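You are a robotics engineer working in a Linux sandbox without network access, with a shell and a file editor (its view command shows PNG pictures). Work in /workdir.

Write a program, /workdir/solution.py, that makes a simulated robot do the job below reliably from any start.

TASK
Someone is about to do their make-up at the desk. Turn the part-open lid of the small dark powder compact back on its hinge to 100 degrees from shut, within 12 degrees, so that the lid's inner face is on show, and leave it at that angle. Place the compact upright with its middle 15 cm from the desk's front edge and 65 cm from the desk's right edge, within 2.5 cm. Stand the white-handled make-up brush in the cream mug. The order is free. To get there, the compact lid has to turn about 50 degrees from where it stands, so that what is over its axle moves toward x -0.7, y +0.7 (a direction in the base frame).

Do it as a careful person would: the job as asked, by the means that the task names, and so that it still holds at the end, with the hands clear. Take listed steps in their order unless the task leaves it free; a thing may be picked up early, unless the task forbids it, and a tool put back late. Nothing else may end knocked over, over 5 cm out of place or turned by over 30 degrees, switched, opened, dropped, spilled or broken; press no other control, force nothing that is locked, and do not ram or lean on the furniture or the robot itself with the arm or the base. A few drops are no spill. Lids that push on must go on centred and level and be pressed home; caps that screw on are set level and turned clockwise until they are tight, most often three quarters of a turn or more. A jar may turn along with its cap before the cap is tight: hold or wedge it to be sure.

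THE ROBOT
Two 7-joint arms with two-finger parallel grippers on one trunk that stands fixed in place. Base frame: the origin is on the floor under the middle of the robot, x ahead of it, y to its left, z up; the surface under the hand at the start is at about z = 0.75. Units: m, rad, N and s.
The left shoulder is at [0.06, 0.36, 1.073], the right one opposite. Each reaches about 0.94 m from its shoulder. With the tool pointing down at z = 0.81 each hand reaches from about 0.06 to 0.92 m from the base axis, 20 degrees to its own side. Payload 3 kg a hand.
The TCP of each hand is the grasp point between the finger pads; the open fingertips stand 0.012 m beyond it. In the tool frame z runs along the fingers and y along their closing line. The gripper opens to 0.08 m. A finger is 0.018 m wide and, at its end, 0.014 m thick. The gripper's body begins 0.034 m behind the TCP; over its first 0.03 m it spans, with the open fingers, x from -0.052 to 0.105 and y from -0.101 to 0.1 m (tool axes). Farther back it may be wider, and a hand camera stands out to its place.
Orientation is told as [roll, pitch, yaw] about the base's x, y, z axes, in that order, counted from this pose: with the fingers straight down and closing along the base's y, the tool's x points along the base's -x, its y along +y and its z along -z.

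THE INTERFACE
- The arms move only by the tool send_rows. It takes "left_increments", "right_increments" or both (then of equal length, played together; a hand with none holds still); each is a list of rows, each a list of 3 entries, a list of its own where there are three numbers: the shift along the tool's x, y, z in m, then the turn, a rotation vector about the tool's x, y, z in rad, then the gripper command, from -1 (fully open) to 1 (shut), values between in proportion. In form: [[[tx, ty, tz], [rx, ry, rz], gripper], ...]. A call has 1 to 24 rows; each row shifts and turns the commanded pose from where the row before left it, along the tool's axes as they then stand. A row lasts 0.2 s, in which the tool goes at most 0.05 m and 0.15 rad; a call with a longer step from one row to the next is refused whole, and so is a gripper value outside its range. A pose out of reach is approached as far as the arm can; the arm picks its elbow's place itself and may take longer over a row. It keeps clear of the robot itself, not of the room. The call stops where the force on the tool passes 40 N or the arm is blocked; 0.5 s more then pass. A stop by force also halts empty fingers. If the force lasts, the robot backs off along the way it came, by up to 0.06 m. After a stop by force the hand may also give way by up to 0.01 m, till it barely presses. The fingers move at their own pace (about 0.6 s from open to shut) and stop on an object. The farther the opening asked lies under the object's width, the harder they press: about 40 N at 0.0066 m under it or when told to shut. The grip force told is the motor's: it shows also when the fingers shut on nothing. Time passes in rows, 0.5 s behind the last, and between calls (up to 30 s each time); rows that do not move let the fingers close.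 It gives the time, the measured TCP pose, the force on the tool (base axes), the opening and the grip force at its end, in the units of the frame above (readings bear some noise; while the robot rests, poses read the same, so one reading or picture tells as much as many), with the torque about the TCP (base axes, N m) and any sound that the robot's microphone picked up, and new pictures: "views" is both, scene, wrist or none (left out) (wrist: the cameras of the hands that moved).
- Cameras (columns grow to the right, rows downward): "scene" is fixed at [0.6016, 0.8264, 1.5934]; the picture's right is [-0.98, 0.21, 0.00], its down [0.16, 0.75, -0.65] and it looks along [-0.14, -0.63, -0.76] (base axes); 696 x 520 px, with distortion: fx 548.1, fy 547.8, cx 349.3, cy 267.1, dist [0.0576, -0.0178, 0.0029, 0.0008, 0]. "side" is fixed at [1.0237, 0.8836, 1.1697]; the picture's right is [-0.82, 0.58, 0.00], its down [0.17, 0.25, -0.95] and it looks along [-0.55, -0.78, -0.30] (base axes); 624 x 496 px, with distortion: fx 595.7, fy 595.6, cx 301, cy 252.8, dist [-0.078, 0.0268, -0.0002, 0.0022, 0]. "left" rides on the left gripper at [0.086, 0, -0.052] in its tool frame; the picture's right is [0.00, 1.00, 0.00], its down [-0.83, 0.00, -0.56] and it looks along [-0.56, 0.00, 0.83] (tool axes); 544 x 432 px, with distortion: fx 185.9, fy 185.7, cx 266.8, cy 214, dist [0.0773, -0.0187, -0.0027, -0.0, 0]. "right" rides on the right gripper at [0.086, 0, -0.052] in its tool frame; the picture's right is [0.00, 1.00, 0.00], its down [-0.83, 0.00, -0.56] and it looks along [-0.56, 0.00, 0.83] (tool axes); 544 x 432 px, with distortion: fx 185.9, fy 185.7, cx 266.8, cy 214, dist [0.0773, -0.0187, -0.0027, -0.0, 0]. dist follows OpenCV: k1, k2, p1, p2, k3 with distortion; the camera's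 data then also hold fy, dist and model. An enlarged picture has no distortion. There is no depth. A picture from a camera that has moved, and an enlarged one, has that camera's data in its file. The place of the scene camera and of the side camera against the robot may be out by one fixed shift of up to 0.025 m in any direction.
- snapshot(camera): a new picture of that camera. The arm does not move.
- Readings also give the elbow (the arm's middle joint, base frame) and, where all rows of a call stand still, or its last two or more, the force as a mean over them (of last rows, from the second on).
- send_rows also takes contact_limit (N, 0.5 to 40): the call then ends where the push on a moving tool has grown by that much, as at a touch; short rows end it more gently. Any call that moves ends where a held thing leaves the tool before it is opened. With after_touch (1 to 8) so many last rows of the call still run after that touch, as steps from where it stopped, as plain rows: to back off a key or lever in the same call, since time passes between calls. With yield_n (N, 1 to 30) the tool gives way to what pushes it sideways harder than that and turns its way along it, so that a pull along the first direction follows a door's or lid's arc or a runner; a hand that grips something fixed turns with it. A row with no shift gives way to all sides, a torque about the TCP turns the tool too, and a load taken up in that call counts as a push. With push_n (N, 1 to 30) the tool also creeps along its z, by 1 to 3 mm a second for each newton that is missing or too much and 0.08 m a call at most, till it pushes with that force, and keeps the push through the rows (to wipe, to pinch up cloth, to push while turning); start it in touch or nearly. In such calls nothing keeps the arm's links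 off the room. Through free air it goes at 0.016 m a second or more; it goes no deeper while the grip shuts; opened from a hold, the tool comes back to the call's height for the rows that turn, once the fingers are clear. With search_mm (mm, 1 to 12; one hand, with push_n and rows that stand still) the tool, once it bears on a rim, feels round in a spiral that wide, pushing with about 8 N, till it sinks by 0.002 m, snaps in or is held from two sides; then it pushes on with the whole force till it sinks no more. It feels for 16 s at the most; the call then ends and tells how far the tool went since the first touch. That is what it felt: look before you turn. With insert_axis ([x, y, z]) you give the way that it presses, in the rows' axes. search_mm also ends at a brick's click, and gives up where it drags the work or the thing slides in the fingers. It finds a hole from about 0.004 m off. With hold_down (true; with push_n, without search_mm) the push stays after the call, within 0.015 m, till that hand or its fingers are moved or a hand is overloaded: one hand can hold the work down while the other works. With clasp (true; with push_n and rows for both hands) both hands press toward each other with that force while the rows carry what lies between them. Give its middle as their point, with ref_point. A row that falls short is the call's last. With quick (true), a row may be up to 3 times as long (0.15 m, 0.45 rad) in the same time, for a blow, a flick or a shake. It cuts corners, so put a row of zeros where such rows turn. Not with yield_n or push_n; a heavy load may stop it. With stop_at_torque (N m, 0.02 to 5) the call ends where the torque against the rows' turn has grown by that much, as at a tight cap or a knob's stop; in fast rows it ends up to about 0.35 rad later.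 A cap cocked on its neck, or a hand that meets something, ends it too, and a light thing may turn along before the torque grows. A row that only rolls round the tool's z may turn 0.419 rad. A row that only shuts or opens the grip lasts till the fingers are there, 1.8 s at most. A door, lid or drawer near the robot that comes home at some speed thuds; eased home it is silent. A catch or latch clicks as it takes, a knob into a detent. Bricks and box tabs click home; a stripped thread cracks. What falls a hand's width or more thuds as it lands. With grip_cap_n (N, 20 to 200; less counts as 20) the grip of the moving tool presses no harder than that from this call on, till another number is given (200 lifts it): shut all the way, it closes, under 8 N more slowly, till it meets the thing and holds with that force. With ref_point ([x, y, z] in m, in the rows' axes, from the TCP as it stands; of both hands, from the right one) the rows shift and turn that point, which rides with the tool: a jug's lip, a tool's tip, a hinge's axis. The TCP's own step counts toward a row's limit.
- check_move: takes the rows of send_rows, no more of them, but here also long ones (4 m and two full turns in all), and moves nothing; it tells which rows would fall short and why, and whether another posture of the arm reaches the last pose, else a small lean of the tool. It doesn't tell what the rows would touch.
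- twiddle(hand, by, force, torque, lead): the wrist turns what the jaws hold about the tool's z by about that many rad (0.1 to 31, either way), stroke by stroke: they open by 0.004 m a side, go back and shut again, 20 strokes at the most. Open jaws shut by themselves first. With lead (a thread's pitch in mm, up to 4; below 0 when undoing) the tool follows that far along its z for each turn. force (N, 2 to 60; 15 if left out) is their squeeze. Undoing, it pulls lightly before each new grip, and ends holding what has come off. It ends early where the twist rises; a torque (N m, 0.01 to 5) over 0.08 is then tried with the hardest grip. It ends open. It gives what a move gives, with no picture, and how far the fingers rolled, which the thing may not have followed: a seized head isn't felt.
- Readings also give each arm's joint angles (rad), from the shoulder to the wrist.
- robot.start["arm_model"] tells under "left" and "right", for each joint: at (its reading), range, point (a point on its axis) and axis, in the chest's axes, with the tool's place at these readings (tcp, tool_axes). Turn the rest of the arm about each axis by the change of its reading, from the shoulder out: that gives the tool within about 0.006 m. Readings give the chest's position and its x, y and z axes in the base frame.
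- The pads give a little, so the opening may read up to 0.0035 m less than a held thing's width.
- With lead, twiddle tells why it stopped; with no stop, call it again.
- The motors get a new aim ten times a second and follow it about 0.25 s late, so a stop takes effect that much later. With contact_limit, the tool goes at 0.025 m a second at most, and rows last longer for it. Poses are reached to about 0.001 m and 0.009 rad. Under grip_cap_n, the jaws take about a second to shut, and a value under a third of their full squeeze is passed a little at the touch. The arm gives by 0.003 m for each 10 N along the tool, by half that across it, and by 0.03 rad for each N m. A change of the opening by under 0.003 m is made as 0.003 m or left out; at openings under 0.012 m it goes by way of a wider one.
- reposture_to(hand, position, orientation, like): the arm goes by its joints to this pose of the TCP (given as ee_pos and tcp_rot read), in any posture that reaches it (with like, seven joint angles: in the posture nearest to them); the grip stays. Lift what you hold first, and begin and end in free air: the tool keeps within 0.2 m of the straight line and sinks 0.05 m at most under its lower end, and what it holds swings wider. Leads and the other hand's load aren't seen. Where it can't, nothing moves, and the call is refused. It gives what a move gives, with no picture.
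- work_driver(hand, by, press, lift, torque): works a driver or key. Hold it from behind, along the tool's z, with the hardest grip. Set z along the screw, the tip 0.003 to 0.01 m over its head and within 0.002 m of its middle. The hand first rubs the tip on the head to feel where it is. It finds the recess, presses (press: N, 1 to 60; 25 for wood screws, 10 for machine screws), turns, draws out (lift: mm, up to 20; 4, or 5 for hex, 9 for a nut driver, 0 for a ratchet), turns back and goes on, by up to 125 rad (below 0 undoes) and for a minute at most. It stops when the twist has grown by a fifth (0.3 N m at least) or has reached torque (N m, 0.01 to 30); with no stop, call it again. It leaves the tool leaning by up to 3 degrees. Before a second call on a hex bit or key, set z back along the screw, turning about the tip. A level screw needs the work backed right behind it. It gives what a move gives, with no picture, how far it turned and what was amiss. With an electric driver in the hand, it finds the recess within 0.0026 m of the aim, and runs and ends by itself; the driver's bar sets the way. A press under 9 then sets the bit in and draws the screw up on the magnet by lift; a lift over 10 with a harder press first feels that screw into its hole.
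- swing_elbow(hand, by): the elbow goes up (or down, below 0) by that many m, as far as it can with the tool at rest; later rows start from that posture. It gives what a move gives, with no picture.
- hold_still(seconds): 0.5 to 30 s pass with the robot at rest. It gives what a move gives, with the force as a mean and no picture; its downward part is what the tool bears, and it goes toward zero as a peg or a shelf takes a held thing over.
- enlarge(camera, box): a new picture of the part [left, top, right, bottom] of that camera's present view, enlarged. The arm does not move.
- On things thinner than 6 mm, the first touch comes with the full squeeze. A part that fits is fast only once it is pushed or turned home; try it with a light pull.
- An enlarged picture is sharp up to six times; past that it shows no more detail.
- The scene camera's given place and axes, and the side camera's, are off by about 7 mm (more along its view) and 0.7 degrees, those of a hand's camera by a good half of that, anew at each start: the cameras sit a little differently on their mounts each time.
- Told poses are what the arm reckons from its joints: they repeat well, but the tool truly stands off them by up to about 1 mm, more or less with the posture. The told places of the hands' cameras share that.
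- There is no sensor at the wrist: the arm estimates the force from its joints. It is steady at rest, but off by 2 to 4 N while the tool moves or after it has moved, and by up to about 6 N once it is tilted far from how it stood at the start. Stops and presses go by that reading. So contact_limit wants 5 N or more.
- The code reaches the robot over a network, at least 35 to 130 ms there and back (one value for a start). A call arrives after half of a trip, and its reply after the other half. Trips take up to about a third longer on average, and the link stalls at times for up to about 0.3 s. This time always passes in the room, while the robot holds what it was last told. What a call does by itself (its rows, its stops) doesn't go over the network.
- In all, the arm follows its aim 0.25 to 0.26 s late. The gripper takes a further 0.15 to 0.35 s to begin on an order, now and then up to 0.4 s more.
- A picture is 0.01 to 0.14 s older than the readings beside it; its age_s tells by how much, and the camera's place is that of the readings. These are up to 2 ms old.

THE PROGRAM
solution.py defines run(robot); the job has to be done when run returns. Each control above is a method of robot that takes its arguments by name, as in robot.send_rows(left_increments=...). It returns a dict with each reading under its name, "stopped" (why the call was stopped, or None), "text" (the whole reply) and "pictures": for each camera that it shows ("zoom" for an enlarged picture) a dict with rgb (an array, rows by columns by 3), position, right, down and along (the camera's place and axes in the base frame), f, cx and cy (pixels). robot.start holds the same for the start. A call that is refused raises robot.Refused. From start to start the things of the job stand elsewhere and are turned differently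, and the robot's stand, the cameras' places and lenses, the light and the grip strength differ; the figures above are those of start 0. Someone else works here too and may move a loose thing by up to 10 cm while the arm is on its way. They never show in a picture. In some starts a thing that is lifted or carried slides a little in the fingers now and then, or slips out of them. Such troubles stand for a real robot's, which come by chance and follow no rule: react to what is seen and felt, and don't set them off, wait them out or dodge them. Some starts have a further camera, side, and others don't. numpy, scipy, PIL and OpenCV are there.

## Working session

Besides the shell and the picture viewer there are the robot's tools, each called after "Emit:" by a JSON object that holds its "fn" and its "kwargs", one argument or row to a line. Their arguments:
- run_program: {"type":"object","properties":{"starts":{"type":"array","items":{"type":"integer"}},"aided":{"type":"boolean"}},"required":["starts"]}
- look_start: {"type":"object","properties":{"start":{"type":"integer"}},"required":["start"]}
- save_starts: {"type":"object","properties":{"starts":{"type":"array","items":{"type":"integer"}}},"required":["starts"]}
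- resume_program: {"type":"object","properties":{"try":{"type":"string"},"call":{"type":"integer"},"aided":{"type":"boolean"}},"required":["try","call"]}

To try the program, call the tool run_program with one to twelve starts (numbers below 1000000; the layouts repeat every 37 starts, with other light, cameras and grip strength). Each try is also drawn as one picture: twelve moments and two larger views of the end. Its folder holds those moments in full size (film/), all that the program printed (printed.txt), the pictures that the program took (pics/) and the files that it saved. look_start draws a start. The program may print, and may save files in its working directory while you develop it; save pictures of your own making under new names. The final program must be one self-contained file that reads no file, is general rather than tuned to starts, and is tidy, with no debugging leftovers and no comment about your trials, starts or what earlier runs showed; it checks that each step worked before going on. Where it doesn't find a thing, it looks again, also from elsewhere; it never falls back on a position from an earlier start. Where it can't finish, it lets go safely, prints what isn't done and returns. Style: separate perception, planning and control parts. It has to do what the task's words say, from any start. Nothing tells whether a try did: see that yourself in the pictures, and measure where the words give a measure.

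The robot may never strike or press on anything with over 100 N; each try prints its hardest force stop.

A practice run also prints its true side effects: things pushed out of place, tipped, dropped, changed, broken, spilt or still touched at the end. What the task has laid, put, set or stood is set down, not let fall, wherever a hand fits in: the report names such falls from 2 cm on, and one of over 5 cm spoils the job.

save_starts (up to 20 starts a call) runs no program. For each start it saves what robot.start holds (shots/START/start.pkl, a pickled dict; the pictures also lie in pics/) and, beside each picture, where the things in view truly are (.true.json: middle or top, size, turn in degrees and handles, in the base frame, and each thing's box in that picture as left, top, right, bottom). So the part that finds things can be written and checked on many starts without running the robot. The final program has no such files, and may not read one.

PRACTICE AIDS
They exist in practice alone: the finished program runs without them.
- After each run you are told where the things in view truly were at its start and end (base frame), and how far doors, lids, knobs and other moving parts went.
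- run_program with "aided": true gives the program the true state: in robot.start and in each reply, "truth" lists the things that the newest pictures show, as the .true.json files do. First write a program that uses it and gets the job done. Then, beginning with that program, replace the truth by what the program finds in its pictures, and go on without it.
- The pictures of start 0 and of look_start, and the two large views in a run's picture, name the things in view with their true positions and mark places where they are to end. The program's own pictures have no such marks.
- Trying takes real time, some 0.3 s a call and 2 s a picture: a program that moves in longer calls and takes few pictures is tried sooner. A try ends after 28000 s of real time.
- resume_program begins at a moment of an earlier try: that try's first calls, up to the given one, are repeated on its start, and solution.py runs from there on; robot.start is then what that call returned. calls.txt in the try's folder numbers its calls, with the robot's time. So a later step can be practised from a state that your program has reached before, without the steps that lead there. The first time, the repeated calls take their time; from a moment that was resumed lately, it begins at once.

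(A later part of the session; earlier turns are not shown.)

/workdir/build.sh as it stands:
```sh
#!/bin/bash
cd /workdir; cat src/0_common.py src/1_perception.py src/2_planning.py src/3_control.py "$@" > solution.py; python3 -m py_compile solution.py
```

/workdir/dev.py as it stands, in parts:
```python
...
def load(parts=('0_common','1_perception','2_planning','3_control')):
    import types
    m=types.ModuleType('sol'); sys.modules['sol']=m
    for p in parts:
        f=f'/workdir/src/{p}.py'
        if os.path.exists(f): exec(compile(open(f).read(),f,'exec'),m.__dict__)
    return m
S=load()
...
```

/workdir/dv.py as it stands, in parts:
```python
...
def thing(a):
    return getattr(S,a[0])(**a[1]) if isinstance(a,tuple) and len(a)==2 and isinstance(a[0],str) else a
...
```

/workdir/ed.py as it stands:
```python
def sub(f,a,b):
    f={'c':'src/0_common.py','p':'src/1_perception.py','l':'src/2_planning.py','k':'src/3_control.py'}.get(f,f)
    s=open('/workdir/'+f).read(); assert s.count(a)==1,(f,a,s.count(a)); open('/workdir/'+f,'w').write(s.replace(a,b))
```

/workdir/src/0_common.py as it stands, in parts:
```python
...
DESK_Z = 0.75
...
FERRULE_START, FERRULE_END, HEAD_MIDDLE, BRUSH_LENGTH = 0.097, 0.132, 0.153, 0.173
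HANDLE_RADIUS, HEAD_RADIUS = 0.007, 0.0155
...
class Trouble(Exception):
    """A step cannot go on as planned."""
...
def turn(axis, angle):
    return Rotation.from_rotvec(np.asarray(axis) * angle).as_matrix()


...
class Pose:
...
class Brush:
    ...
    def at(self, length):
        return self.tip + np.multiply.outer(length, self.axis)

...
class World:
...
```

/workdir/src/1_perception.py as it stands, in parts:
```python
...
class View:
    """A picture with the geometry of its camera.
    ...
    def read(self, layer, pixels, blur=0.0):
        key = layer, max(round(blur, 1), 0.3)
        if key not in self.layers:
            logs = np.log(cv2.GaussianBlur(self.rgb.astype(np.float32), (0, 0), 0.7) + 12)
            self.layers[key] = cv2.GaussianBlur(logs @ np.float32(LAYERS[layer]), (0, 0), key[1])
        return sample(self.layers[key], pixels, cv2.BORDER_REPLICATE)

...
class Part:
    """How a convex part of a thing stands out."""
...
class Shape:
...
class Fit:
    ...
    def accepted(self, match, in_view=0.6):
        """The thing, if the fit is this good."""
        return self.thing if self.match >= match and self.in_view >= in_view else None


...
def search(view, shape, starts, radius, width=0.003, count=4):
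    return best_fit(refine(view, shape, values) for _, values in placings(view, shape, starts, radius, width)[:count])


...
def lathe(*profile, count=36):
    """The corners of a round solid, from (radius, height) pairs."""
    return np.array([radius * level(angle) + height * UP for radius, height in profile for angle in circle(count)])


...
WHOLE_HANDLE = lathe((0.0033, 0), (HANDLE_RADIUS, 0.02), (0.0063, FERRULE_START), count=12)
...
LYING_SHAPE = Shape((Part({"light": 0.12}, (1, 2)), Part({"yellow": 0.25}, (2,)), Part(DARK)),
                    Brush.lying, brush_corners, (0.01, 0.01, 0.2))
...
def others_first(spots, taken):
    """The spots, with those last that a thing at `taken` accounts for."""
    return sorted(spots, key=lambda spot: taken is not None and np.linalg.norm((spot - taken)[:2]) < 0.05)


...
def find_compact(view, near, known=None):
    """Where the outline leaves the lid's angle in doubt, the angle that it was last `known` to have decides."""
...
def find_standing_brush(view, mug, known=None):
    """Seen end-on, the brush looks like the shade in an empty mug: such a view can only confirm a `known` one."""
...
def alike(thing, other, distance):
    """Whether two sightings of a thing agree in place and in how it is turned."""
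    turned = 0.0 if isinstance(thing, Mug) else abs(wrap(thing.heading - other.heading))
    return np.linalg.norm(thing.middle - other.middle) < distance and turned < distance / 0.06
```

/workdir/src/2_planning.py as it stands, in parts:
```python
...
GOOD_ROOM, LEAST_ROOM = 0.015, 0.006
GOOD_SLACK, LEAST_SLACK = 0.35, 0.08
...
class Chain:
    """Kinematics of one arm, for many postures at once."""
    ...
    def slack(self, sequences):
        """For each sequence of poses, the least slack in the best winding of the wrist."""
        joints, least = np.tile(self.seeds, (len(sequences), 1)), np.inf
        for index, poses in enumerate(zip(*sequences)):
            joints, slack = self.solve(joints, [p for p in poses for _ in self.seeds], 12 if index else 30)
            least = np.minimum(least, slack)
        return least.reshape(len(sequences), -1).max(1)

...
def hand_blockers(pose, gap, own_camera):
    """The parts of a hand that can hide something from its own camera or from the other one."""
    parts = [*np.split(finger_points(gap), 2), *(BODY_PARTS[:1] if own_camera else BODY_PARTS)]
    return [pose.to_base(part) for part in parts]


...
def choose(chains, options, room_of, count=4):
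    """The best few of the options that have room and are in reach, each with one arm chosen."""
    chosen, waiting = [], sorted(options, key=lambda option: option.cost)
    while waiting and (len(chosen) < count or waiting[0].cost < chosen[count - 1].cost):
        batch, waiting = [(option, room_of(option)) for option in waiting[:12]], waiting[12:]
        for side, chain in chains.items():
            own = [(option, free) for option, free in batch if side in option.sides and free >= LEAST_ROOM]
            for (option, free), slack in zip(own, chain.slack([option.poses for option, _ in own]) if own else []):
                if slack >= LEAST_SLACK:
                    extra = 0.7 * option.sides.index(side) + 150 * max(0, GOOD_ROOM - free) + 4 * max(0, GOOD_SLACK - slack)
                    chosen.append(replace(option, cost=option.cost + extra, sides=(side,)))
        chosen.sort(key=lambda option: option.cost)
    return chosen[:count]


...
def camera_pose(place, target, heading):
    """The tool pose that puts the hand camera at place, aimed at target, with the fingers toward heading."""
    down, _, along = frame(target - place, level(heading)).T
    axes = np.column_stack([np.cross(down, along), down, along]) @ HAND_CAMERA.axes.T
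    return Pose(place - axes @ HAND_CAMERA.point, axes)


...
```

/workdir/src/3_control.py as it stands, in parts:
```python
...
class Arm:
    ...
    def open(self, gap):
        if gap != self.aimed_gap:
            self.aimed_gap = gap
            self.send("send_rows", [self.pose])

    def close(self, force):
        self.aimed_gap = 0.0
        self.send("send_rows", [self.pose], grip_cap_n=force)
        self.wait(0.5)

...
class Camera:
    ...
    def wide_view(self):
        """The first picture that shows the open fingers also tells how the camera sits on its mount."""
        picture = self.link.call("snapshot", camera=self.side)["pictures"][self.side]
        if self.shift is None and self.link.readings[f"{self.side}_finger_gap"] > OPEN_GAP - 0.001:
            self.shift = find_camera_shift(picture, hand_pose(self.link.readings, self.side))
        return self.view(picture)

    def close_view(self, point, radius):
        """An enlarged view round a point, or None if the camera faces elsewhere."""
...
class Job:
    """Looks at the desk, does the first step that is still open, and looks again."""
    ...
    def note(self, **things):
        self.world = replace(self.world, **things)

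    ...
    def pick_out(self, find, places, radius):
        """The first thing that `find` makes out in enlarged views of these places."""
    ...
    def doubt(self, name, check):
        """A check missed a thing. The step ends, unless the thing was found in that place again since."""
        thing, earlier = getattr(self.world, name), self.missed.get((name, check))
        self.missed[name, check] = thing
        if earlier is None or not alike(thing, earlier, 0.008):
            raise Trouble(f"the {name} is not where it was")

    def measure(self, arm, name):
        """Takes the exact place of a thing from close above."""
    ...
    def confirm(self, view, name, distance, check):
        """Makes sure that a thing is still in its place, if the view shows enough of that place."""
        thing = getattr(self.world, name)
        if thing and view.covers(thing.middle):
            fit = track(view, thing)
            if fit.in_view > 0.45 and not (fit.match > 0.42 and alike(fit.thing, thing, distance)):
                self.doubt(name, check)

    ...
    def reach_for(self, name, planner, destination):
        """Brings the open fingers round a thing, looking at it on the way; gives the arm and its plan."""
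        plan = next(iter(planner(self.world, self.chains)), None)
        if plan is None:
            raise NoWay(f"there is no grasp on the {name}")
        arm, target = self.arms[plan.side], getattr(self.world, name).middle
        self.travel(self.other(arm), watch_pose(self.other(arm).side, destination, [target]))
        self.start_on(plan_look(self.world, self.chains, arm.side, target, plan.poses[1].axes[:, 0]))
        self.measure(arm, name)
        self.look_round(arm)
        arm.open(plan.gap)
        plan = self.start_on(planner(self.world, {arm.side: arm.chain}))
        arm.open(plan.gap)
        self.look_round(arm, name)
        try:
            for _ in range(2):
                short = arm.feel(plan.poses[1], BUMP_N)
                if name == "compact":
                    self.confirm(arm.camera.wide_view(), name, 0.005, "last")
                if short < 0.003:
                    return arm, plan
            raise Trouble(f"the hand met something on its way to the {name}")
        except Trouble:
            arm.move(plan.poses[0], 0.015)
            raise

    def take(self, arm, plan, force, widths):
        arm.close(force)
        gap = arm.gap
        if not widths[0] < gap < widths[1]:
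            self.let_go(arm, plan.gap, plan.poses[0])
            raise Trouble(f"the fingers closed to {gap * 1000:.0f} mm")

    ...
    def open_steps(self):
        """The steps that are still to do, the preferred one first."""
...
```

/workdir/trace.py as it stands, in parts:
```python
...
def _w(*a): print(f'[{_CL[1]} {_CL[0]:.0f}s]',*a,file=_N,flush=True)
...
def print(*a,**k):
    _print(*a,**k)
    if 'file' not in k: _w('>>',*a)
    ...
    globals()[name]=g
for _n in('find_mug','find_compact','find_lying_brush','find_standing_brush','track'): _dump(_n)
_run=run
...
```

```bash
cd /workdir && cat > e1.py <<'EOF'
from ed import sub
sub('p','''def find_standing_brush(view, mug, known=None):
    """Seen end-on, the brush looks like the shade in an empty mug: such a view can only confirm a `known` one."""
''','''def find_standing_brush(view, mug):
    """A brush that points at the camera doesn't count: it looks too much like the shade in an empty mug."""
''')
sub('p','''    if known and known.stands and known.axis @ fit.thing.axis > 0.97:
        return fit.accepted(0.45, 0.5)
''','')
sub('p','''def track(view, thing''','''def has_pivoted(view, tool, held):
    """Whether a hand's camera sees the brush in its fingers from the side, as it does once the handle has caught."""
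    def build(pivot, slide):
        axes = tool.axes @ turn([0, 1, 0], pivot)
        return Brush(tool.point + axes @ held.at(slide), axes @ held.axis)

    shape = Shape((Part({}), *LYING_SHAPE.parts[1:]), build, brush_corners, (0.1, 0.005))
    return search(view, shape, [(pivot, 0.0) for pivot in np.arange(-1.4, -0.4, 0.07)], 0.0, 0.002).match > 0.42


def track(view, thing''')
sub('k','''            elif short > 0.02:
                raise Trouble("the brush met something over the mug's floor")''','''            elif short > 0.02 or has_pivoted(arm.camera.wide_view(), arm.pose, held):
                raise Trouble("the brush met something over the mug's floor")''')
sub('k','''        brush = found.brush or mug and self.pick_out(
            lambda view, _: find_standing_brush(view, mug, before.brush), [mug.rim], 0.11)
''','''        brush = found.brush or mug and self.pick_out(lambda view, _: find_standing_brush(view, mug), [mug.rim], 0.11)
''')
sub('k','''        spots = ([before.compact.middle] if before.compact else []) + others_first(spots, brush and brush.at(HEAD_MIDDLE))
        compact = found.compact or self.pick_out(lambda view, near: find_compact(view, near, before.compact), spots, 0.11)
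        return World(desk, compact, mug, brush)
''','''        known, spots = before.compact, others_first(spots, brush and brush.at(HEAD_MIDDLE))
        compact = found.compact or self.pick_out(
            lambda view, near: find_compact(view, near, known), [known.middle, *spots] if known else spots, 0.11)
        if compact and self.close_look and alike(compact, self.close_look, 0.008):
            compact = self.close_look
        return World(desk, compact, mug, brush)
''')
sub('k','''                break
        self.world = found
''','''                break
        self.unseen, before = found.missing, self.world.brush
        # A brush that stood in the mug is kept clear of even while it isn't made out.
        self.world = replace(found, brush=found.brush or (before if before and before.stands else None))
''')
sub('k','''        self.world = World()
        self.missed''','''        self.world = World()
        self.unseen = self.world.missing        # what the latest survey did not find
        self.close_look = None  # the compact as measured from close by, until it is touched
        self.missed''')
sub('k','''for name in world.missing]''','''for name in self.unseen]''')
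EOF
python3 e1.py; grep -n "def measure" -A16 src/3_control.py; ./build.sh; cat > t8.py <<'EOF'
from rp import *
_s=S.search
def s(*a):
    f=_s(*a); print(f'{f.match:.2f} {f.in_view:.2f}',end=' '); return f
S.search=s
for d in sorted(glob.glob('runs/019_*')):
    for e in pickle.load(open(d+'/held.pkl','rb')):
        tool=S.Pose(*e['pose']); held=S.Brush(*e['held']); v=S.View(e['pic'],e['shift'],S.hand_blockers(tool,e['gap'],True))
        print(S.has_pivoted(v,tool,held),d[9:],e['tag'],e['truth']['makeup brush'].get('tilt'))
EOF
head -12 dev.py; python3 t8.py
```

```text
259:    def measure(self, arm, name):
260-        """Takes the exact place of a thing from close above."""
261-        thing = getattr(self.world, name)
262-        if name == "compact":
263-            view = arm.camera.close_view(thing.middle, 0.085)
264-            seen = view and find_compact(view, thing.middle, thing)
265-        else:
266-            view = arm.camera.close_view(thing.middle, 0.12)
267-            seen = view and track(view, thing).accepted(0.55)
268-        if seen and (name == "compact" or alike(seen, thing, 0.016)):
269-            self.note(**{name: seen})
270-        else:
271-            self.doubt(name, "above")
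272-
273-    def confirm(self, view, name, distance, check):
274-        """Makes sure that a thing is still in its place, if the view shows enough of that place."""
275-        thing = getattr(self.world, name)
import json,glob,pickle,os,time,sys
import numpy as np
def load(parts=('0_common','1_perception','2_planning','3_control')):
    import types
    m=types.ModuleType('sol'); sys.modules['sol']=m
    for p in parts:
        f=f'/workdir/src/{p}.py'
        if os.path.exists(f): exec(compile(open(f).read(),f,'exec'),m.__dict__)
    return m
S=load()
def world_of(T):
    r=np.radians
0.12 0.86 False start12 lifted 1
0.16 0.81 False start12 over 74
0.11 0.83 False start12 down 73
0.09 0.82 False start13 lifted 3
0.20 0.82 False start13 over 74
0.17 0.81 False start13 down 73
0.12 0.81 False start16 lifted 1
0.14 0.82 False start16 over 73
0.12 0.84 False start16 down 73
0.12 0.83 False start19 lifted 0
0.19 0.82 False start19 over 74
0.12 0.79 False start19 down 73
0.12 0.84 False start2 lifted 1
0.18 0.84 False start2 over 58Traceback (most recent call last):
  File "/workdir/t8.py", line 9, in <module>
    print(S.has_pivoted(v,tool,held),d[9:],e['tag'],e['truth']['makeup brush'].get('tilt'))
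          ~~~~~~~~~~~~~^^^^^^^^^^^^^
  File "/workdir/src/1_perception.py", line 424, in has_pivoted
    return search(view, shape, [(pivot, 0.0) for pivot in np.arange(-1.4, -0.4, 0.07)], 0.0, 0.002).match > 0.42
           ~~~~~~^^^^^^^^^^^^^^^^^^^^^^^^^^^^^^^^^^^^^^^^^^^^^^^^^^^^^^^^^^^^^^^^^^^^^^^^^^^^^^^^^^
  File "/workdir/t8.py", line 4, in s
    f=_s(*a); print(f'{f.match:.2f} {f.in_view:.2f}',end=' '); return f
  File "/workdir/src/1_perception.py", line 210, in search
    return best_fit(refine(view, shape, values) for _, values in placings(view, shape, starts, radius, width)[:count])
  File "/workdir/src/1_perception.py", line 206, in best_fit
    return max(fits, key=lambda fit: fit.merit)
  File "/workdir/src/1_perception.py", line 210, in <genexpr>
    return best_fit(refine(view, shape, values) for _, values in placings(view, shape, starts, radius, width)[:count])
                    ~~~~~~^^^^^^^^^^^^^^^^^^^^^
  File "/workdir/src/1_perception.py", line 187, in refine
    values = least_squares(errors, start, x_scale=spread, loss="cauchy", max_nfev=8).x
             ~~~~~~~~~~~~~^^^^^^^^^^^^^^^^^^^^^^^^^^^^^^^^^^^^^^^^^^^^^^^^^^^^^^^^^^
    return func(*args, **kwargs)
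    result = trf(vector_fun.fun, vector_fun.jac, x0, f0, J0, lb, ub, ftol, xtol,
                 gtol, max_nfev, x_scale, loss_function, tr_solver,
                 tr_options.copy(), verbose, callback=callback_wrapped)
    return trf_no_bounds(
        fun, jac, x0, f0, J0, ftol, xtol, gtol, max_nfev, x_scale,
        loss_function, tr_solver, tr_options, verbose, callback=callback)
    f_new = fun(x_new)
    self._update_fun()
    ~~~~~~~~~~~~~~~~^^
    self.f = self.fun_wrapped(xp_copy(self.x))
             ~~~~~~~~~~~~~~~~^^^^^^^^^^^^^^^^^
    return np.atleast_1d(self.fun(x))
                         ~~~~~~~~^^^
    return self.f(x, *self.args, **self.kwargs)
           ~~~~~~^^^^^^^^^^^^^^^^^^^^^^^^^^^^^^
  File "/workdir/src/1_perception.py", line 185, in errors
    return np.append(outline.misses(trial, targets)[found] / (reach / 4), (trial - start) / spread)
                     ~~~~~~~~~~~~~~^^^^^^^^^^^^^^^^
  File "/workdir/src/1_perception.py", line 170, in misses
    return ((self.view.project(self.points(values)) - targets) * self.normals).sum(1) / self.scale
                               ~~~~~~~~~~~^^^^^^^^
  File "/workdir/src/1_perception.py", line 138, in points
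    return corners[self.starts] + self.shares[:, None] * (corners[self.ends] - corners[self.starts])
           ~~~~~~~^^^^^^^^^^^^^
IndexError: index 107 is out of bounds for axis 0 with size 96
```

```bash
cd /workdir && cat > e1.py <<'EOF'
from ed import sub
sub('p','''UPPER_HANDLE = lathe((HANDLE_RADIUS, 0.055), (0.0063, FERRULE_START), count=12)''','''UPPER_HANDLE = np.maximum(WHOLE_HANDLE, [-np.inf, -np.inf, 0.055])''')
sub('k','''        if seen and (name == "compact" or alike(seen, thing, 0.016)):
            self.note(**{name: seen})
        else:
            self.doubt(name, "above")
''','''        if not seen or name == "brush" and not alike(seen, thing, 0.016):
            self.doubt(name, "above")
            return
        steps = self.open_steps()
        self.note(**{name: seen})
        if name == "compact":
            self.close_look = seen
        if self.open_steps() != steps:
            raise Trouble(f"from close by, the {name} calls for other steps")
''')
sub('k','''    def take(self, arm, plan, force, widths):
        arm.close(force)''','''    def take(self, arm, plan, force, widths):
        self.close_look = None
        arm.close(force)''')
EOF
python3 e1.py; python3 t8.py | sort -r | head -8
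```

```text
0.69 0.84 True start5 down 11
0.66 0.81 True start2 down 14
0.43 0.82 True start9 down 12
0.23 0.77 False start9 over 58
0.20 0.83 False start13 over 74
0.18 0.82 False start19 over 74
0.17 0.95 False start22 over 76
0.17 0.83 False start2 over 58
```

```bash
cd /workdir && python3 - <<'EOF'
from ed import sub
s=open('src/3_control.py').read()
a=s.index('    def measure(self, arm, name):'); b=s.index('    def confirm(')
s=s[:a]+'''    def measure_brush(self, arm):
        """Takes the exact place of the lying brush from close above."""
        brush = self.world.brush
        view = arm.camera.close_view(brush.middle, 0.12)
        seen = view and track(view, brush).accepted(0.55)
        if seen and alike(seen, brush, 0.016):
            self.note(brush=seen)
        else:
            self.doubt("brush", "above")

    def measure_compact(self, arm):
        """Takes the exact place and lid angle of the compact from close above."""
        compact, steps = self.world.compact, self.open_steps()
        view = arm.camera.close_view(compact.middle, 0.085)
        seen = view and find_compact(view, compact.middle, compact)
        if not seen:
            self.doubt("compact", "above")
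            return
        known_from_afar, self.close_look = compact is not self.close_look, seen
        self.note(compact=seen)
        if known_from_afar and self.open_steps() != steps:
            raise Trouble("seen from close by, the compact calls for other steps")

'''+s[b:]
open('src/3_control.py','w').write(s)
sub('k','''        self.measure(arm, name)
''','''        measure = self.measure_compact if name == "compact" else self.measure_brush
        measure(arm)
''')
sub('p','0.002).match > 0.42','0.002).match > 0.36')
sub('l','''                    extra = 0.7 * option.sides.index(side) + 150 * max(0, GOOD_ROOM - free) + 4 * max(0, GOOD_SLACK - slack)
                    chosen.append(replace(option, cost=option.cost + extra, sides=(side,)))
''','''                    tightness = 150 * max(0, GOOD_ROOM - free) + 4 * max(0, GOOD_SLACK - slack)
                    cost = option.cost + tightness + 0.7 * option.sides.index(side)
                    chosen.append(replace(option, cost=cost, sides=(side,)))
''')
EOF
sed -i "s/for _n in('find_mug'/for _n in('find_mug'/" trace.py
cat >> trace.py <<'EOF'
_hp=has_pivoted
def has_pivoted(*a):
    global search
    keep=search
    def s(*b):
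        f=keep(*b); _w(f'pivot check {f.match:.2f}'); return f
    search=s
    try: return _hp(*a)
    finally: search=keep
EOF
./build.sh trace.py fault.py; awk 'length>120{print FILENAME": "FNR": "length}' src/*.py
```

```text
(no output)
```

Emit:
{"fn": "run_program", "kwargs": {
  "starts": [2,27,5,9,4],
  "aided": true
}}

```text
start 2: the program ran to its end; ended at 240 s after 152 calls; force stops 0; side effects: none; picture: runs/020_start2/film.png
truly, at the start (base frame, m): compact lid middle [0.629, -0.129, 0.791], turned to 49.9 degrees (shut 0.0, open 115.0); powder compact middle [0.615, -0.131, 0.757], turned -82.0 degrees; desk front top [0.57, -0.07, 0.75], turned -90.0 degrees; makeup brush middle [0.489, 0.117, 0.766], turned 57.0 degrees; mug middle [0.667, 0.241, 0.797], turned -93.0 degrees; bedside cabinet middle [1.098, -0.868, 0.25], turned -90.0 degrees; pocket tissue pack middle [0.818, 0.352, 0.761], turned 10.0 degrees
truly, at the end (base frame, m): compact lid middle [0.624, -0.041, 0.795], turned to 97.4 degrees (shut 0.0, open 115.0); powder compact middle [0.586, -0.045, 0.757], turned -84.0 degrees; desk front top [0.57, -0.07, 0.75], turned -90.0 degrees; makeup brush middle [0.681, 0.261, 0.834], turned 23.0 degrees; mug middle [0.668, 0.241, 0.797], turned -93.0 degrees; bedside cabinet middle [1.098, -0.868, 0.25], turned -90.0 degrees; pocket tissue pack middle [0.818, 0.352, 0.761], turned 10.0 degrees; right desk drawer middle [0.64, -0.353, 0.649], slid to 0.0 (shut 0.0, open 0.35); tissue middle [0.858, 0.18, 0.754], its own corners [[0.81, 0.279, 0.75], [0.779, 0.093, 0.754], [0.838, 0.162, 0.761], [0.947, 0.254, 0.751]], 85% lying open
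truly, parts that move: compact lid turns from 0 (shut) to 115 (open) degrees: 49.9 at the start, 49.9 to 97.4 on the way, 97.4 at the end; right desk drawer slides from 0 (shut) to 350 (open) mm: 0 at the start, 0 to 0 on the way, 0 at the end; hand soap pump slides from 0 (shut) to 13 (open) mm: -0 at the start, -0 to -0 on the way, -0 at the end; left desk drawer slides from 0 (shut) to 350 (open) mm: 0 at the start, 0 to 0 on the way, 0 at the end
fault mode 3
FAULT: turned in the fingers
stand_brush: the brush met something over the mug's floor
stand_brush: done
turn_lid: done
carry_compact: done
The job is done.

start 27: the program ran to its end; ended at 279 s after 175 calls; force stops 0; side effects: none; picture: runs/020_start27/film.png
truly, at the start (base frame, m): compact lid middle [0.594, -0.313, 0.791], turned to 49.9 degrees (shut 0.0, open 115.0); powder compact middle [0.608, -0.315, 0.757], turned 84.0 degrees; desk front top [0.57, -0.07, 0.75], turned -90.0 degrees; makeup brush middle [0.589, 0.081, 0.766], turned 12.0 degrees; mug middle [0.535, 0.342, 0.797], turned 108.0 degrees; bedside cabinet middle [1.098, -0.868, 0.25], turned -90.0 degrees; tissue middle [0.858, 0.18, 0.754], its own corners [[0.81, 0.279, 0.75], [0.779, 0.093, 0.754], [0.838, 0.162, 0.761], [0.947, 0.254, 0.751]], 85% lying open
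truly, at the end (base frame, m): compact lid middle [0.563, -0.082, 0.794], turned to 101.3 degrees (shut 0.0, open 115.0); powder compact middle [0.589, -0.051, 0.757], turned 140.0 degrees; desk front top [0.57, -0.07, 0.75], turned -90.0 degrees; makeup brush middle [0.554, 0.33, 0.834], turned 13.0 degrees; mug middle [0.538, 0.342, 0.797], turned 106.0 degrees; bedside cabinet middle [1.098, -0.868, 0.25], turned -90.0 degrees; pocket tissue pack middle [0.818, 0.352, 0.761], turned 10.0 degrees; left desk drawer middle [0.64, 0.296, 0.649], slid to 0.0 (shut 0.0, open 0.35); right desk drawer middle [0.64, -0.353, 0.649], slid to 0.0 (shut 0.0, open 0.35); tissue middle [0.858, 0.18, 0.754], its own corners [[0.81, 0.279, 0.75], [0.779, 0.093, 0.754], [0.838, 0.162, 0.761], [0.947, 0.254, 0.751]], 85% lying open
truly, parts that move: compact lid turns from 0 (shut) to 115 (open) degrees: 49.9 at the start, 49.7 to 101.3 on the way, 101.3 at the end; left desk drawer slides from 0 (shut) to 350 (open) mm: 0 at the start, 0 to 0 on the way, 0 at the end; right desk drawer slides from 0 (shut) to 350 (open) mm: 0 at the start, 0 to 0 on the way, 0 at the end; hand soap pump slides from 0 (shut) to 13 (open) mm: -0 at the start, -0 to -0 on the way, -0 at the end
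fault mode 3
FAULT: turned in the fingers
stand_brush: the brush met something over the mug's floor
stand_brush: done
turn_lid: done
carry_compact: the compact is not where it was
carry_compact: done
The job is done.

start 5: the program ran to its end; ended at 339 s after 306 calls; force stops 0; side effects: none; picture: runs/020_start5/film.png
truly, at the start (base frame, m): compact lid middle [0.776, -0.179, 0.791], turned to 49.9 degrees (shut 0.0, open 115.0); powder compact middle [0.789, -0.173, 0.757], turned 116.0 degrees; desk front top [0.67, -0.02, 0.75], turned -90.0 degrees; makeup brush middle [0.661, 0.286, 0.766], turned 80.0 degrees; mug middle [0.582, 0.132, 0.797], turned 178.0 degrees; bedside cabinet middle [1.198, -0.818, 0.25], turned -90.0 degrees
truly, at the end (base frame, m): compact lid middle [0.651, -0.019, 0.795], turned to 99.6 degrees (shut 0.0, open 115.0); powder compact middle [0.687, -0.002, 0.757], turned 115.0 degrees; desk front top [0.67, -0.02, 0.75], turned -90.0 degrees; makeup brush middle [0.6, 0.143, 0.834], turned 90.0 degrees; mug middle [0.582, 0.132, 0.797], turned 178.0 degrees; bedside cabinet middle [1.198, -0.818, 0.25], turned -90.0 degrees; hand soap pump middle [1.076, -0.486, 0.937], slid to -0.0 (shut 0.0, open 0.013); hand soap bottle collar middle [1.084, -0.493, 0.836], turned -132.0 degrees; pocket tissue pack middle [0.918, 0.402, 0.761], turned 10.0 degrees; left desk drawer middle [0.74, 0.346, 0.649], slid to 0.0 (shut 0.0, open 0.35); tissue middle [0.958, 0.229, 0.754], its own corners [[0.91, 0.329, 0.75], [0.879, 0.143, 0.754], [0.938, 0.212, 0.761], [1.047, 0.304, 0.751]], 85% lying open
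truly, parts that move: compact lid turns from 0 (shut) to 115 (open) degrees: 49.9 at the start, 49.9 to 100 on the way, 99.6 at the end; left desk drawer slides from 0 (shut) to 350 (open) mm: 0 at the start, 0 to 0 on the way, 0 at the end; right desk drawer slides from 0 (shut) to 350 (open) mm: 0 at the start, 0 to 0 on the way, 0 at the end; hand soap pump slides from 0 (shut) to 13 (open) mm: -0 at the start, -0 to -0 on the way, -0 at the end; sprayer button slides from 0 (shut) to 4 (open) mm: -0 at the start, -0 to -0 on the way, -0 at the end
fault mode 3
FAULT: turned in the fingers
stand_brush: the brush met something over the mug's floor
stand_brush: done
survey: reposture_to was refused: it found no way there; nothing moved
survey: reposture_to was refused: it found no way there; nothing moved
survey: reposture_to was refused: it found no way there; nothing moved
survey: reposture_to was refused: it found no way there; nothing moved
survey: reposture_to was refused: it found no way there; nothing moved
turn_lid: done
survey: reposture_to was refused: it found no way there; nothing moved
survey: reposture_to was refused: it found no way there; nothing moved
survey: reposture_to was refused: it found no way there; nothing moved
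survey: reposture_to was refused: it found no way there; nothing moved
survey: reposture_to was refused: it found no way there; nothing moved
carry_compact: there is no grasp on the compact
draw_compact: done
survey: reposture_to was refused: it found no way there; nothing moved
survey: reposture_to was refused: it found no way there; nothing moved
survey: reposture_to was refused: it found no way there; nothing moved
survey: reposture_to was refused: it found no way there; nothing moved
survey: reposture_to was refused: it found no way there; nothing moved
Not done: the brush was not found

start 9: the program ran to its end; ended at 292 s after 169 calls; force stops 0; side effects: none; picture: runs/020_start9/film.png
truly, at the start (base frame, m): compact lid middle [0.641, -0.095, 0.791], turned to 49.9 degrees (shut 0.0, open 115.0); powder compact middle [0.655, -0.095, 0.757], turned 89.0 degrees; desk front top [0.57, -0.07, 0.75], turned -90.0 degrees; makeup brush middle [0.5, 0.075, 0.766], turned -123.0 degrees; mug middle [0.509, 0.245, 0.797], turned -172.0 degrees; bedside cabinet middle [1.098, -0.868, 0.25], turned -90.0 degrees; pocket tissue pack middle [0.818, 0.352, 0.761], turned 10.0 degrees
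truly, at the end (base frame, m): compact lid middle [0.551, -0.057, 0.795], turned to 99.1 degrees (shut 0.0, open 115.0); powder compact middle [0.589, -0.045, 0.757], turned 107.0 degrees; desk front top [0.57, -0.07, 0.75], turned -90.0 degrees; makeup brush middle [0.545, 0.249, 0.834], turned 5.0 degrees; mug middle [0.515, 0.243, 0.797], turned -169.0 degrees; bedside cabinet middle [1.098, -0.868, 0.25], turned -90.0 degrees; pocket tissue pack middle [0.818, 0.352, 0.761], turned 10.0 degrees; right desk drawer middle [0.64, -0.353, 0.649], slid to 0.0 (shut 0.0, open 0.35); left desk drawer middle [0.64, 0.296, 0.649], slid to 0.0 (shut 0.0, open 0.35); tissue middle [0.858, 0.179, 0.754], its own corners [[0.81, 0.279, 0.75], [0.779, 0.093, 0.754], [0.838, 0.162, 0.761], [0.947, 0.254, 0.751]], 85% lying open
truly, parts that move: compact lid turns from 0 (shut) to 115 (open) degrees: 49.9 at the start, 49.1 to 99.2 on the way, 99.1 at the end; right desk drawer slides from 0 (shut) to 350 (open) mm: 0 at the start, 0 to 0 on the way, 0 at the end; hand soap pump slides from 0 (shut) to 13 (open) mm: -0 at the start, -0 to -0 on the way, -0 at the end; left desk drawer slides from 0 (shut) to 350 (open) mm: 0 at the start, 0 to 0 on the way, 0 at the end; laptop lid turns from 0 (shut) to 135 (open) degrees: -0 at the start, -0 to -0 on the way, -0 at the end
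fault mode 3
FAULT: turned in the fingers
stand_brush: the brush met something over the mug's floor
stand_brush: done
turn_lid: done
carry_compact: the compact is not where it was
carry_compact: done
The job is done.

start 4: the program ran to its end; ended at 241 s after 160 calls; force stops 0; side effects: none; picture: runs/020_start4/film.png
truly, at the start (base frame, m): compact lid middle [0.665, -0.242, 0.791], turned to 49.9 degrees (shut 0.0, open 115.0); powder compact middle [0.67, -0.229, 0.757], turned 161.0 degrees; desk front top [0.62, -0.12, 0.75], turned -90.0 degrees; makeup brush middle [0.649, 0.016, 0.766], turned -10.0 degrees; mug middle [0.607, 0.338, 0.797], turned 143.0 degrees; bedside cabinet middle [1.148, -0.918, 0.25], turned -90.0 degrees
truly, at the end (base frame, m): compact lid middle [0.623, -0.139, 0.795], turned to 99.5 degrees (shut 0.0, open 115.0); powder compact middle [0.64, -0.103, 0.757], turned 155.0 degrees; desk front top [0.62, -0.12, 0.75], turned -90.0 degrees; makeup brush middle [0.633, 0.33, 0.834], turned 23.0 degrees; mug middle [0.607, 0.338, 0.797], turned 143.0 degrees; bedside cabinet middle [1.148, -0.918, 0.25], turned -90.0 degrees; pocket tissue pack middle [0.868, 0.302, 0.761], turned 10.0 degrees; left desk drawer middle [0.69, 0.246, 0.649], slid to 0.0 (shut 0.0, open 0.35); right desk drawer middle [0.69, -0.403, 0.649], slid to 0.0 (shut 0.0, open 0.35); sponge middle [0.58, 0.59, 0.766]; tissue middle [0.908, 0.129, 0.754], its own corners [[0.86, 0.229, 0.75], [0.829, 0.043, 0.754], [0.888, 0.112, 0.761], [0.997, 0.204, 0.751]], 85% lying open; travel pot lid middle [0.83, 0.55, 0.783], turned -90.0 degrees
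truly, parts that move: compact lid turns from 0 (shut) to 115 (open) degrees: 49.9 at the start, 49.7 to 99.5 on the way, 99.5 at the end; left desk drawer slides from 0 (shut) to 350 (open) mm: 0 at the start, 0 to 0 on the way, 0 at the end; right desk drawer slides from 0 (shut) to 350 (open) mm: 0 at the start, 0 to 0 on the way, 0 at the end
fault mode 0
FAULT: slipped at [0.677 0.011 0.794]
stand_brush: the brush slipped out of the fingers
stand_brush: done
turn_lid: the compact is not where it was
turn_lid: done
carry_compact: done
The job is done.
```

```bash
cd /workdir && grep -v "track\|truth" runs/020_start5/notes.txt | cut -c1-220 | sed -n 18,75p; sed -n 84,104p runs/020_start5/calls.txt | cut -c1-200
```

```text
[39 60s] set_down -2.5 gap 0.0172
[42 64s] >> stand_brush: the brush met something over the mug's floor
[51 78s] fit mug 0.6001 0.1282 None match 0.97 view 1.00 ok
[53 78s] fit brush [ 0.8265 -0.0939  0.76  ] -123.7 stands False match 0.28 view 0.38 NO
[54 78s] fit brush [ 0.807  -0.2239  0.76  ] 114.9 stands False match 0.33 view 1.00 NO
[55 78s] fit brush [ 0.8413 -0.085   0.76  ] -124.7 stands False match 0.28 view 0.28 NO
[56 78s] fit brush [ 0.7965 -0.2295  0.76  ] 106.2 stands False match 0.32 view 1.00 NO
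[57 78s] fit brush [0.6593 0.2928 0.76  ] 80.0 stands False match 0.91 view 1.00 ok
[58 78s] fit compact 0.7863 -0.1743 yaw 116.2 lid 52.9 match 0.98 view 0.91 ok
[63 96s] fit brush [0.6601 0.2935 0.76  ] 79.3 stands False match 0.88 view 1.00 ok
[75 113s] fit mug 0.6018 0.1300 None match 0.91 view 1.00 ok
[76 119s] stopped: stopped in row 24 (left hand): the force on the tool changed by as much as was asked; the commanded pose now l
[77 120s] set_down 1.2 gap 0.019
[78 120s] fit mug 0.6018 0.1299 None match 0.93 view 0.61 ok
[79 120s] pivot check 0.12
[83 125s] fit brush [0.5988 0.1477 0.8312] 87.8 stands True match 0.78 view 1.00 ok
[83 125s] >> stand_brush: done
[91 138s] fit mug 0.6001 0.1281 None match 0.78 view 1.00 ok
[93 138s] fit brush [ 0.8264 -0.0937  0.76  ] -123.7 stands False match 0.30 view 0.39 NO
[94 138s] fit brush [ 0.798  -0.2287  0.76  ] 105.3 stands False match 0.31 view 1.00 NO
[95 138s] fit brush [0.5539 0.1948 0.76  ] -60.3 stands False match 0.25 view 1.00 NO
[96 138s] fit brush [0.5223 0.1809 0.76  ] -68.1 stands False match 0.23 view 0.68 NO
[97 138s] fit brush [0.5584 0.1629 0.76  ] -76.8 stands False match 0.33 view 1.00 NO
[98 138s] fit brush [0.5433 0.1282 0.76  ] -69.8 stands False match 0.34 view 0.95 NO
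[99 138s] fit compact 0.7865 -0.1746 yaw 115.7 lid 52.6 match 0.99 view 0.90 ok
[100 138s] check: left hand would fall short: row 6, 7 (row 6: the arm is stretched; short by 0.007 m and 0.0 rad; no clear posture reaches the last pose from here; it does with the tool turned by [0.332, -0.367, -0.14
[101 138s] check: left hand would fall short: row 12, 13, 14, 15, 16, 17, 18, 19, 20, 21, 22, 23, 24 (row 12: joint 7 at its end (1 is at the shoulder); short by 0.008 m and 0.244 rad; no clear posture reaches the last
[103 147s] >> survey: reposture_to was refused: it found no way there; nothing moved
[104 147s] check: right hand would fall short: row 5, 6, 7 (row 5: the arm is stretched; short by 0.005 m and 0.0 rad; no clear posture reaches the last pose from here; it does with the tool turned by [0.349, -0.367, -
[105 147s] check: right hand would fall short: row 18, 19, 20, 21, 22, 23, 24 (row 18: joint 2, 7 at its end (1 is at the shoulder); short by 0.01 m and 0.262 rad; no clear posture reaches the last pose from here; it d
[107 148s] >> survey: reposture_to was refused: it found no way there; nothing moved
[111 148s] fit brush [ 0.8265 -0.0936  0.76  ] -123.7 stands False match 0.29 view 0.38 NO
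[112 148s] fit brush [ 0.8177 -0.2193  0.76  ] 124.1 stands False match 0.31 view 1.00 NO
[113 148s] fit brush [0.6419 0.0981 0.76  ] 131.4 stands False match 0.26 view 1.00 NO
[114 148s] fit brush [0.5565 0.2343 0.76  ] -82.2 stands False match 0.00 view 0.42 NO
[115 148s] fit brush [0.5582 0.1647 0.76  ] -76.9 stands False match 0.34 view 1.00 NO
[116 148s] fit brush [0.5432 0.1279 0.76  ] -69.8 stands False match 0.34 view 0.95 NO
[119 157s] check: left hand would fall short: row 6, 7 (row 6: the arm is stretched; short by 0.007 m and 0.0 rad; no clear posture reaches the last pose from here; it does with the tool turned by [0.0, -0.524, 0.0] ra
[120 157s] check: left hand would fall short: row 11, 12, 13, 14, 15, 16, 17, 18, 19, 20, 21, 22, 23, 24 (row 11: joint 7 at its end (1 is at the shoulder); short by 0.005 m and 0.157 rad; no clear posture reaches the 
[122 159s] >> survey: reposture_to was refused: it found no way there; nothing moved
[126 159s] fit brush [ 0.7909 -0.1106  0.76  ] -125.6 stands False match 0.18 view 1.00 NO
[127 159s] fit brush [ 0.7967 -0.2297  0.76  ] 106.3 stands False match 0.32 view 1.00 NO
[128 159s] fit brush [ 0.8068 -0.2695  0.76  ] 98.6 stands False match 0.33 view 1.00 NO
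[129 159s] fit brush [ 0.8009 -0.2516  0.76  ] 108.2 stands False match 0.24 view 1.00 NO
[130 159s] fit brush [0.6421 0.1007 0.76  ] 131.8 stands False match 0.25 view 1.00 NO
[131 159s] fit brush [0.5582 0.1643 0.76  ] -76.9 stands False match 0.35 view 1.00 NO
[132 159s] check: left hand would fall short: row 4, 5 (row 4: the arm is stretched; short by 0.03 m and 0.0 rad; no clear posture reaches the last pose from here; it does with the tool turned by [0.0, -0.524, 0.0] rad
[133 159s] check: left hand would fall short: row 11, 12, 13, 14, 15, 16, 17, 18, 19, 20, 21, 22, 23, 24 (row 11: joint 7 at its end (1 is at the shoulder); short by 0.002 m and 0.087 rad; no clear posture reaches the 
[135 167s] >> survey: reposture_to was refused: it found no way there; nothing moved
[136 167s] check: right hand would fall short: row 3, 4, 5, 6, 7 (row 3: the arm is stretched; short by 0.024 m and 0.0 rad; no clear posture reaches the last pose from here; it does with the tool turned by [0.0, -0.52
[137 167s] check: right hand would fall short: row 12, 13, 14, 15, 16, 17, 18, 19, 20, 21, 22, 23, 24 (row 12: joint 7 at its end (1 is at the shoulder); short by 0.005 m and 0.157 rad; no clear posture reaches the las
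[139 168s] >> survey: reposture_to was refused: it found no way there; nothing moved
[143 168s] fit brush [ 0.8041 -0.0954  0.76  ] -122.0 stands False match 0.17 view 1.00 NO
[144 168s] fit brush [ 0.7965 -0.2297  0.76  ] 106.2 stands False match 0.32 view 1.00 NO
[145 168s] fit brush [ 0.8066 -0.2714  0.76  ] 98.8 stands False match 0.33 view 1.00 NO
[146 168s] fit brush [ 0.8106 -0.2667  0.76  ] 93.4 stands False match 0.26 view 0.96 NO
[147 168s] fit brush [0.5595 0.1197 0.76  ] 39.9 stands False match 0.28 view 1.00 NO
[148 168s] fit brush [0.5582 0.1641 0.76  ] -76.9 stands False match 0.35 view 1.00 NO
84 126.4 s check_move
85 131.1 s send_rows
86 132.3 s send_rows
87 132.6 s check_move
88 138.0 s send_rows
89 138.2 s snapshot
90 138.3 s snapshot
91 138.4 s enlarge
92 138.8 s enlarge
93 139.7 s enlarge
94 140.4 s enlarge
95 141.3 s enlarge
96 142.2 s enlarge
97 143.1 s enlarge
98 144.0 s enlarge
99 144.9 s enlarge
100 145.8 s check_move
101 145.9 s check_move
102 146.7 s send_rows
103 147.2 s check_move
104 147.3 s check_move
```

View /workdir/runs/020_start5/film.png

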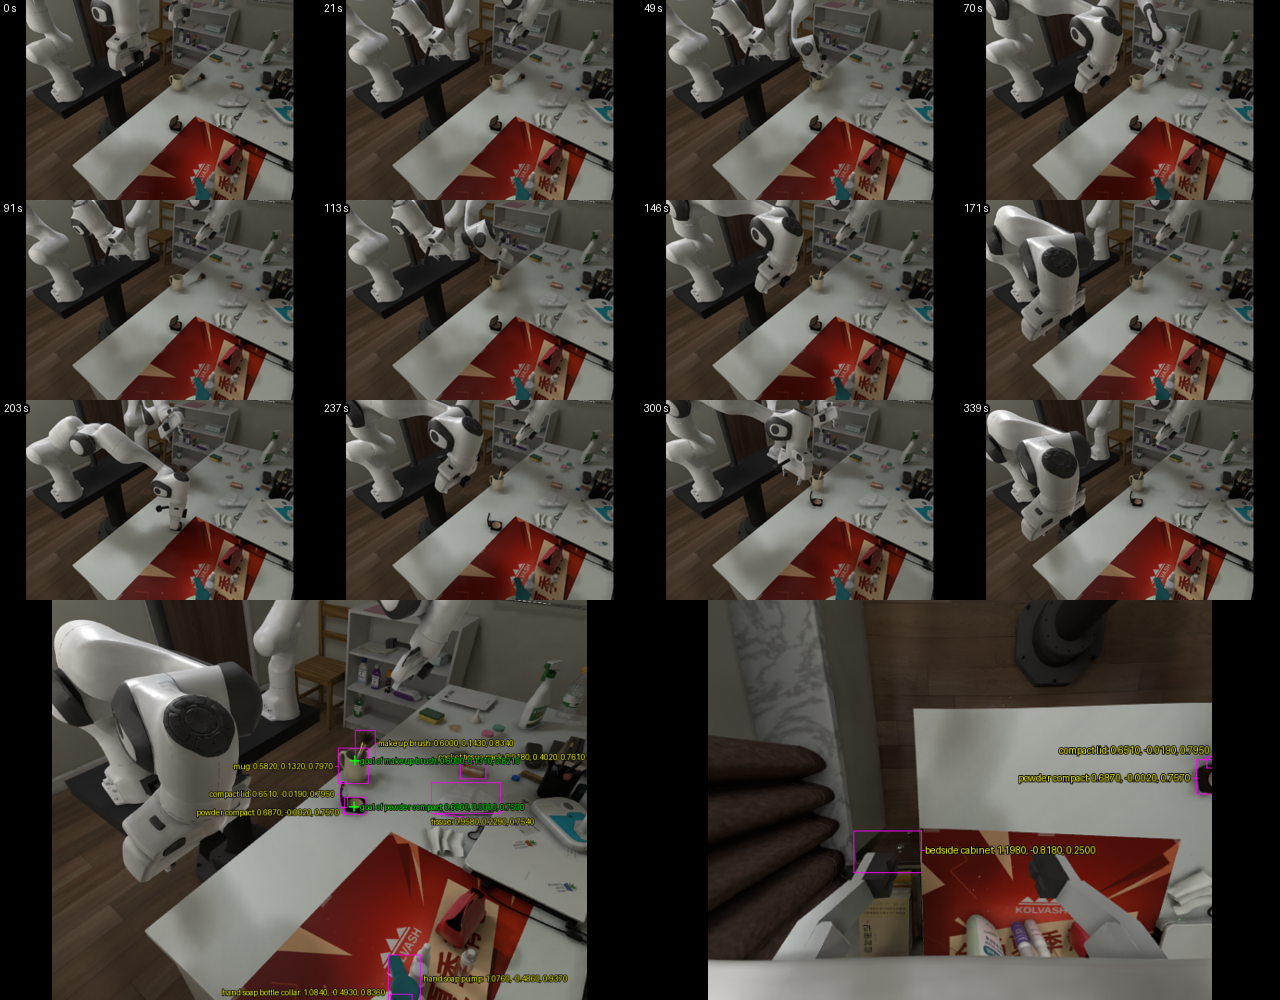

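```bash
cd /workdir && cat > t8.py <<'EOF'
from rp import *
st=pickle.load(open('shots/5/start.pkl','rb'))
chest=S.Pose(np.array(st["chest position"]),np.array(st["chest axes"]).T)
ch={s:S.Chain(st['arm_model'][s],chest) for s in S.SIDES}
print('x:    ',' '.join(f'{x:5.2f}' for x in np.arange(0.36,0.76,0.04)))
for y in (0.06,0.12,0.2,0.27,0.33,0.45,0.56):
    row=[]
    for x in np.arange(0.36,0.76,0.04):
        p=np.array([x,y,1.15]); row.append(ch['left'].slack([[S.camera_pose(p,p+[0.08,0,-0.4],0.0)]])[0])
    print(f'{y:5.2f} ',' '.join(f'{r:5.2f}' for r in row))
for f in sorted(glob.glob('shots/*/start.pkl'))[:40]:
    d=pickle.load(open(f,'rb')); print(np.round(d['chest position'],3),end=' ')
EOF
python3 t8.py
```

```text
x:      0.36  0.40  0.44  0.48  0.52  0.56  0.60  0.64  0.68  0.72
 0.06   0.95  1.07  1.18  1.03  0.85  0.63  0.34 -0.09 -1.00 -1.00
 0.12   0.85  0.97  1.10  1.14  0.97  0.77  0.53  0.13 -1.00 -1.00
 0.20   0.75  0.87  1.00  1.15  1.08  0.90  0.68  0.38 -0.16 -1.00
 0.27   0.69  0.81  0.95  1.09  1.14  0.96  0.75  0.48 -0.06 -1.00
 0.33   0.67  0.79  0.92  1.07  1.16  0.99  0.78  0.52  0.07 -1.00
 0.45   0.69  0.81  0.95  1.09  1.14  0.96  0.75  0.48 -0.06 -1.00
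 0.56   0.79  0.91  1.05  1.19  1.03  0.84  0.61  0.28 -1.00 -1.00
[-0.     0.     1.073] [0.    0.    1.073] [0.    0.    1.073] [ 0.    -0.     1.073] [-0.     0.     1.073] [-0.    -0.     1.073] [-0.     0.     1.073] [ 0.    -0.     1.073] [-0.    -0.     1.073] [0.    0.    1.073] [ 0.    -0.     1.073] [-0.    -0.     1.073] [-0.    -0.     1.073] [-0.     0.     1.073] [0.    0.    1.073] [-0.     0.     1.073] [ 0.    -0.     1.073] [-0.     0.     1.073] [0.    0.    1.073] [-0.     0.     1.073] [-0.     0.     1.073] [-0.    -0.     1.073] [-0.    -0.     1.073] [-0.    -0.     1.073] [0.    0.    1.073] [ 0.    -0.     1.073] [0.    0.    1.073] [ 0.    -0.     1.073] [0.    0.    1.073] [ 0.    -0.     1.073] [0.    0.    1.073] [0.    0.    1.073] [-0.     0.     1.073] [ 0.    -0.     1.073] [-0.    -0.     1.073] [ 0.    -0.     1.073] [-0.    -0.     1.073] [ 0.    -0.     1.073] [-0.     0.     1.073] [-0.     0.     1.073] 
```

```bash
cd /workdir && python3 - <<'EOF'
from ed import sub
sub('l','''    for depth, left, right in ((0.07, 0.27, -0.33), (0.17, 0.45, -0.12), (0.12, 0.06, -0.56), (0.2, 0.2, -0.36)):
        places = [np.array([front + depth, y, DESK_Z + 0.4]) for y in (left, right)]
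''','''    for depth, left, right in ((0.07, 0.27, -0.33), (0.14, 0.47, -0.12), (0.1, 0.07, -0.55), (-0.08, 0.34, -0.22)):
        places = [np.array([min(front + depth, SURVEY_REACH), y, DESK_Z + 0.4]) for y in (left, right)]
''')
sub('l','''APPROACH = 0.065
''','''SURVEY_REACH = 0.6          # as far ahead as an arm can hold its camera facing down
APPROACH = 0.065
''')
EOF
cat > fault3.py <<'EOF'

# every look-again pose is visited, and what is seen from each is printed
_c=Job.complete
def complete(self,found,views):
    r=_c(self,World(found.desk),views); print('   sees all but',r.missing); _F3.append(r)
    return r if len(_F3)%4==0 and not r.missing else (World(r.desk) if len(_F3)%4 else _F3[-4])
_F3=[]
Job.complete=complete
_os=Job.open_steps
Job.open_steps=lambda self:[s for s in _os(self) if 'brush' in s.__name__]
EOF
./build.sh trace.py fault3.py
```

```text
(no output)
```

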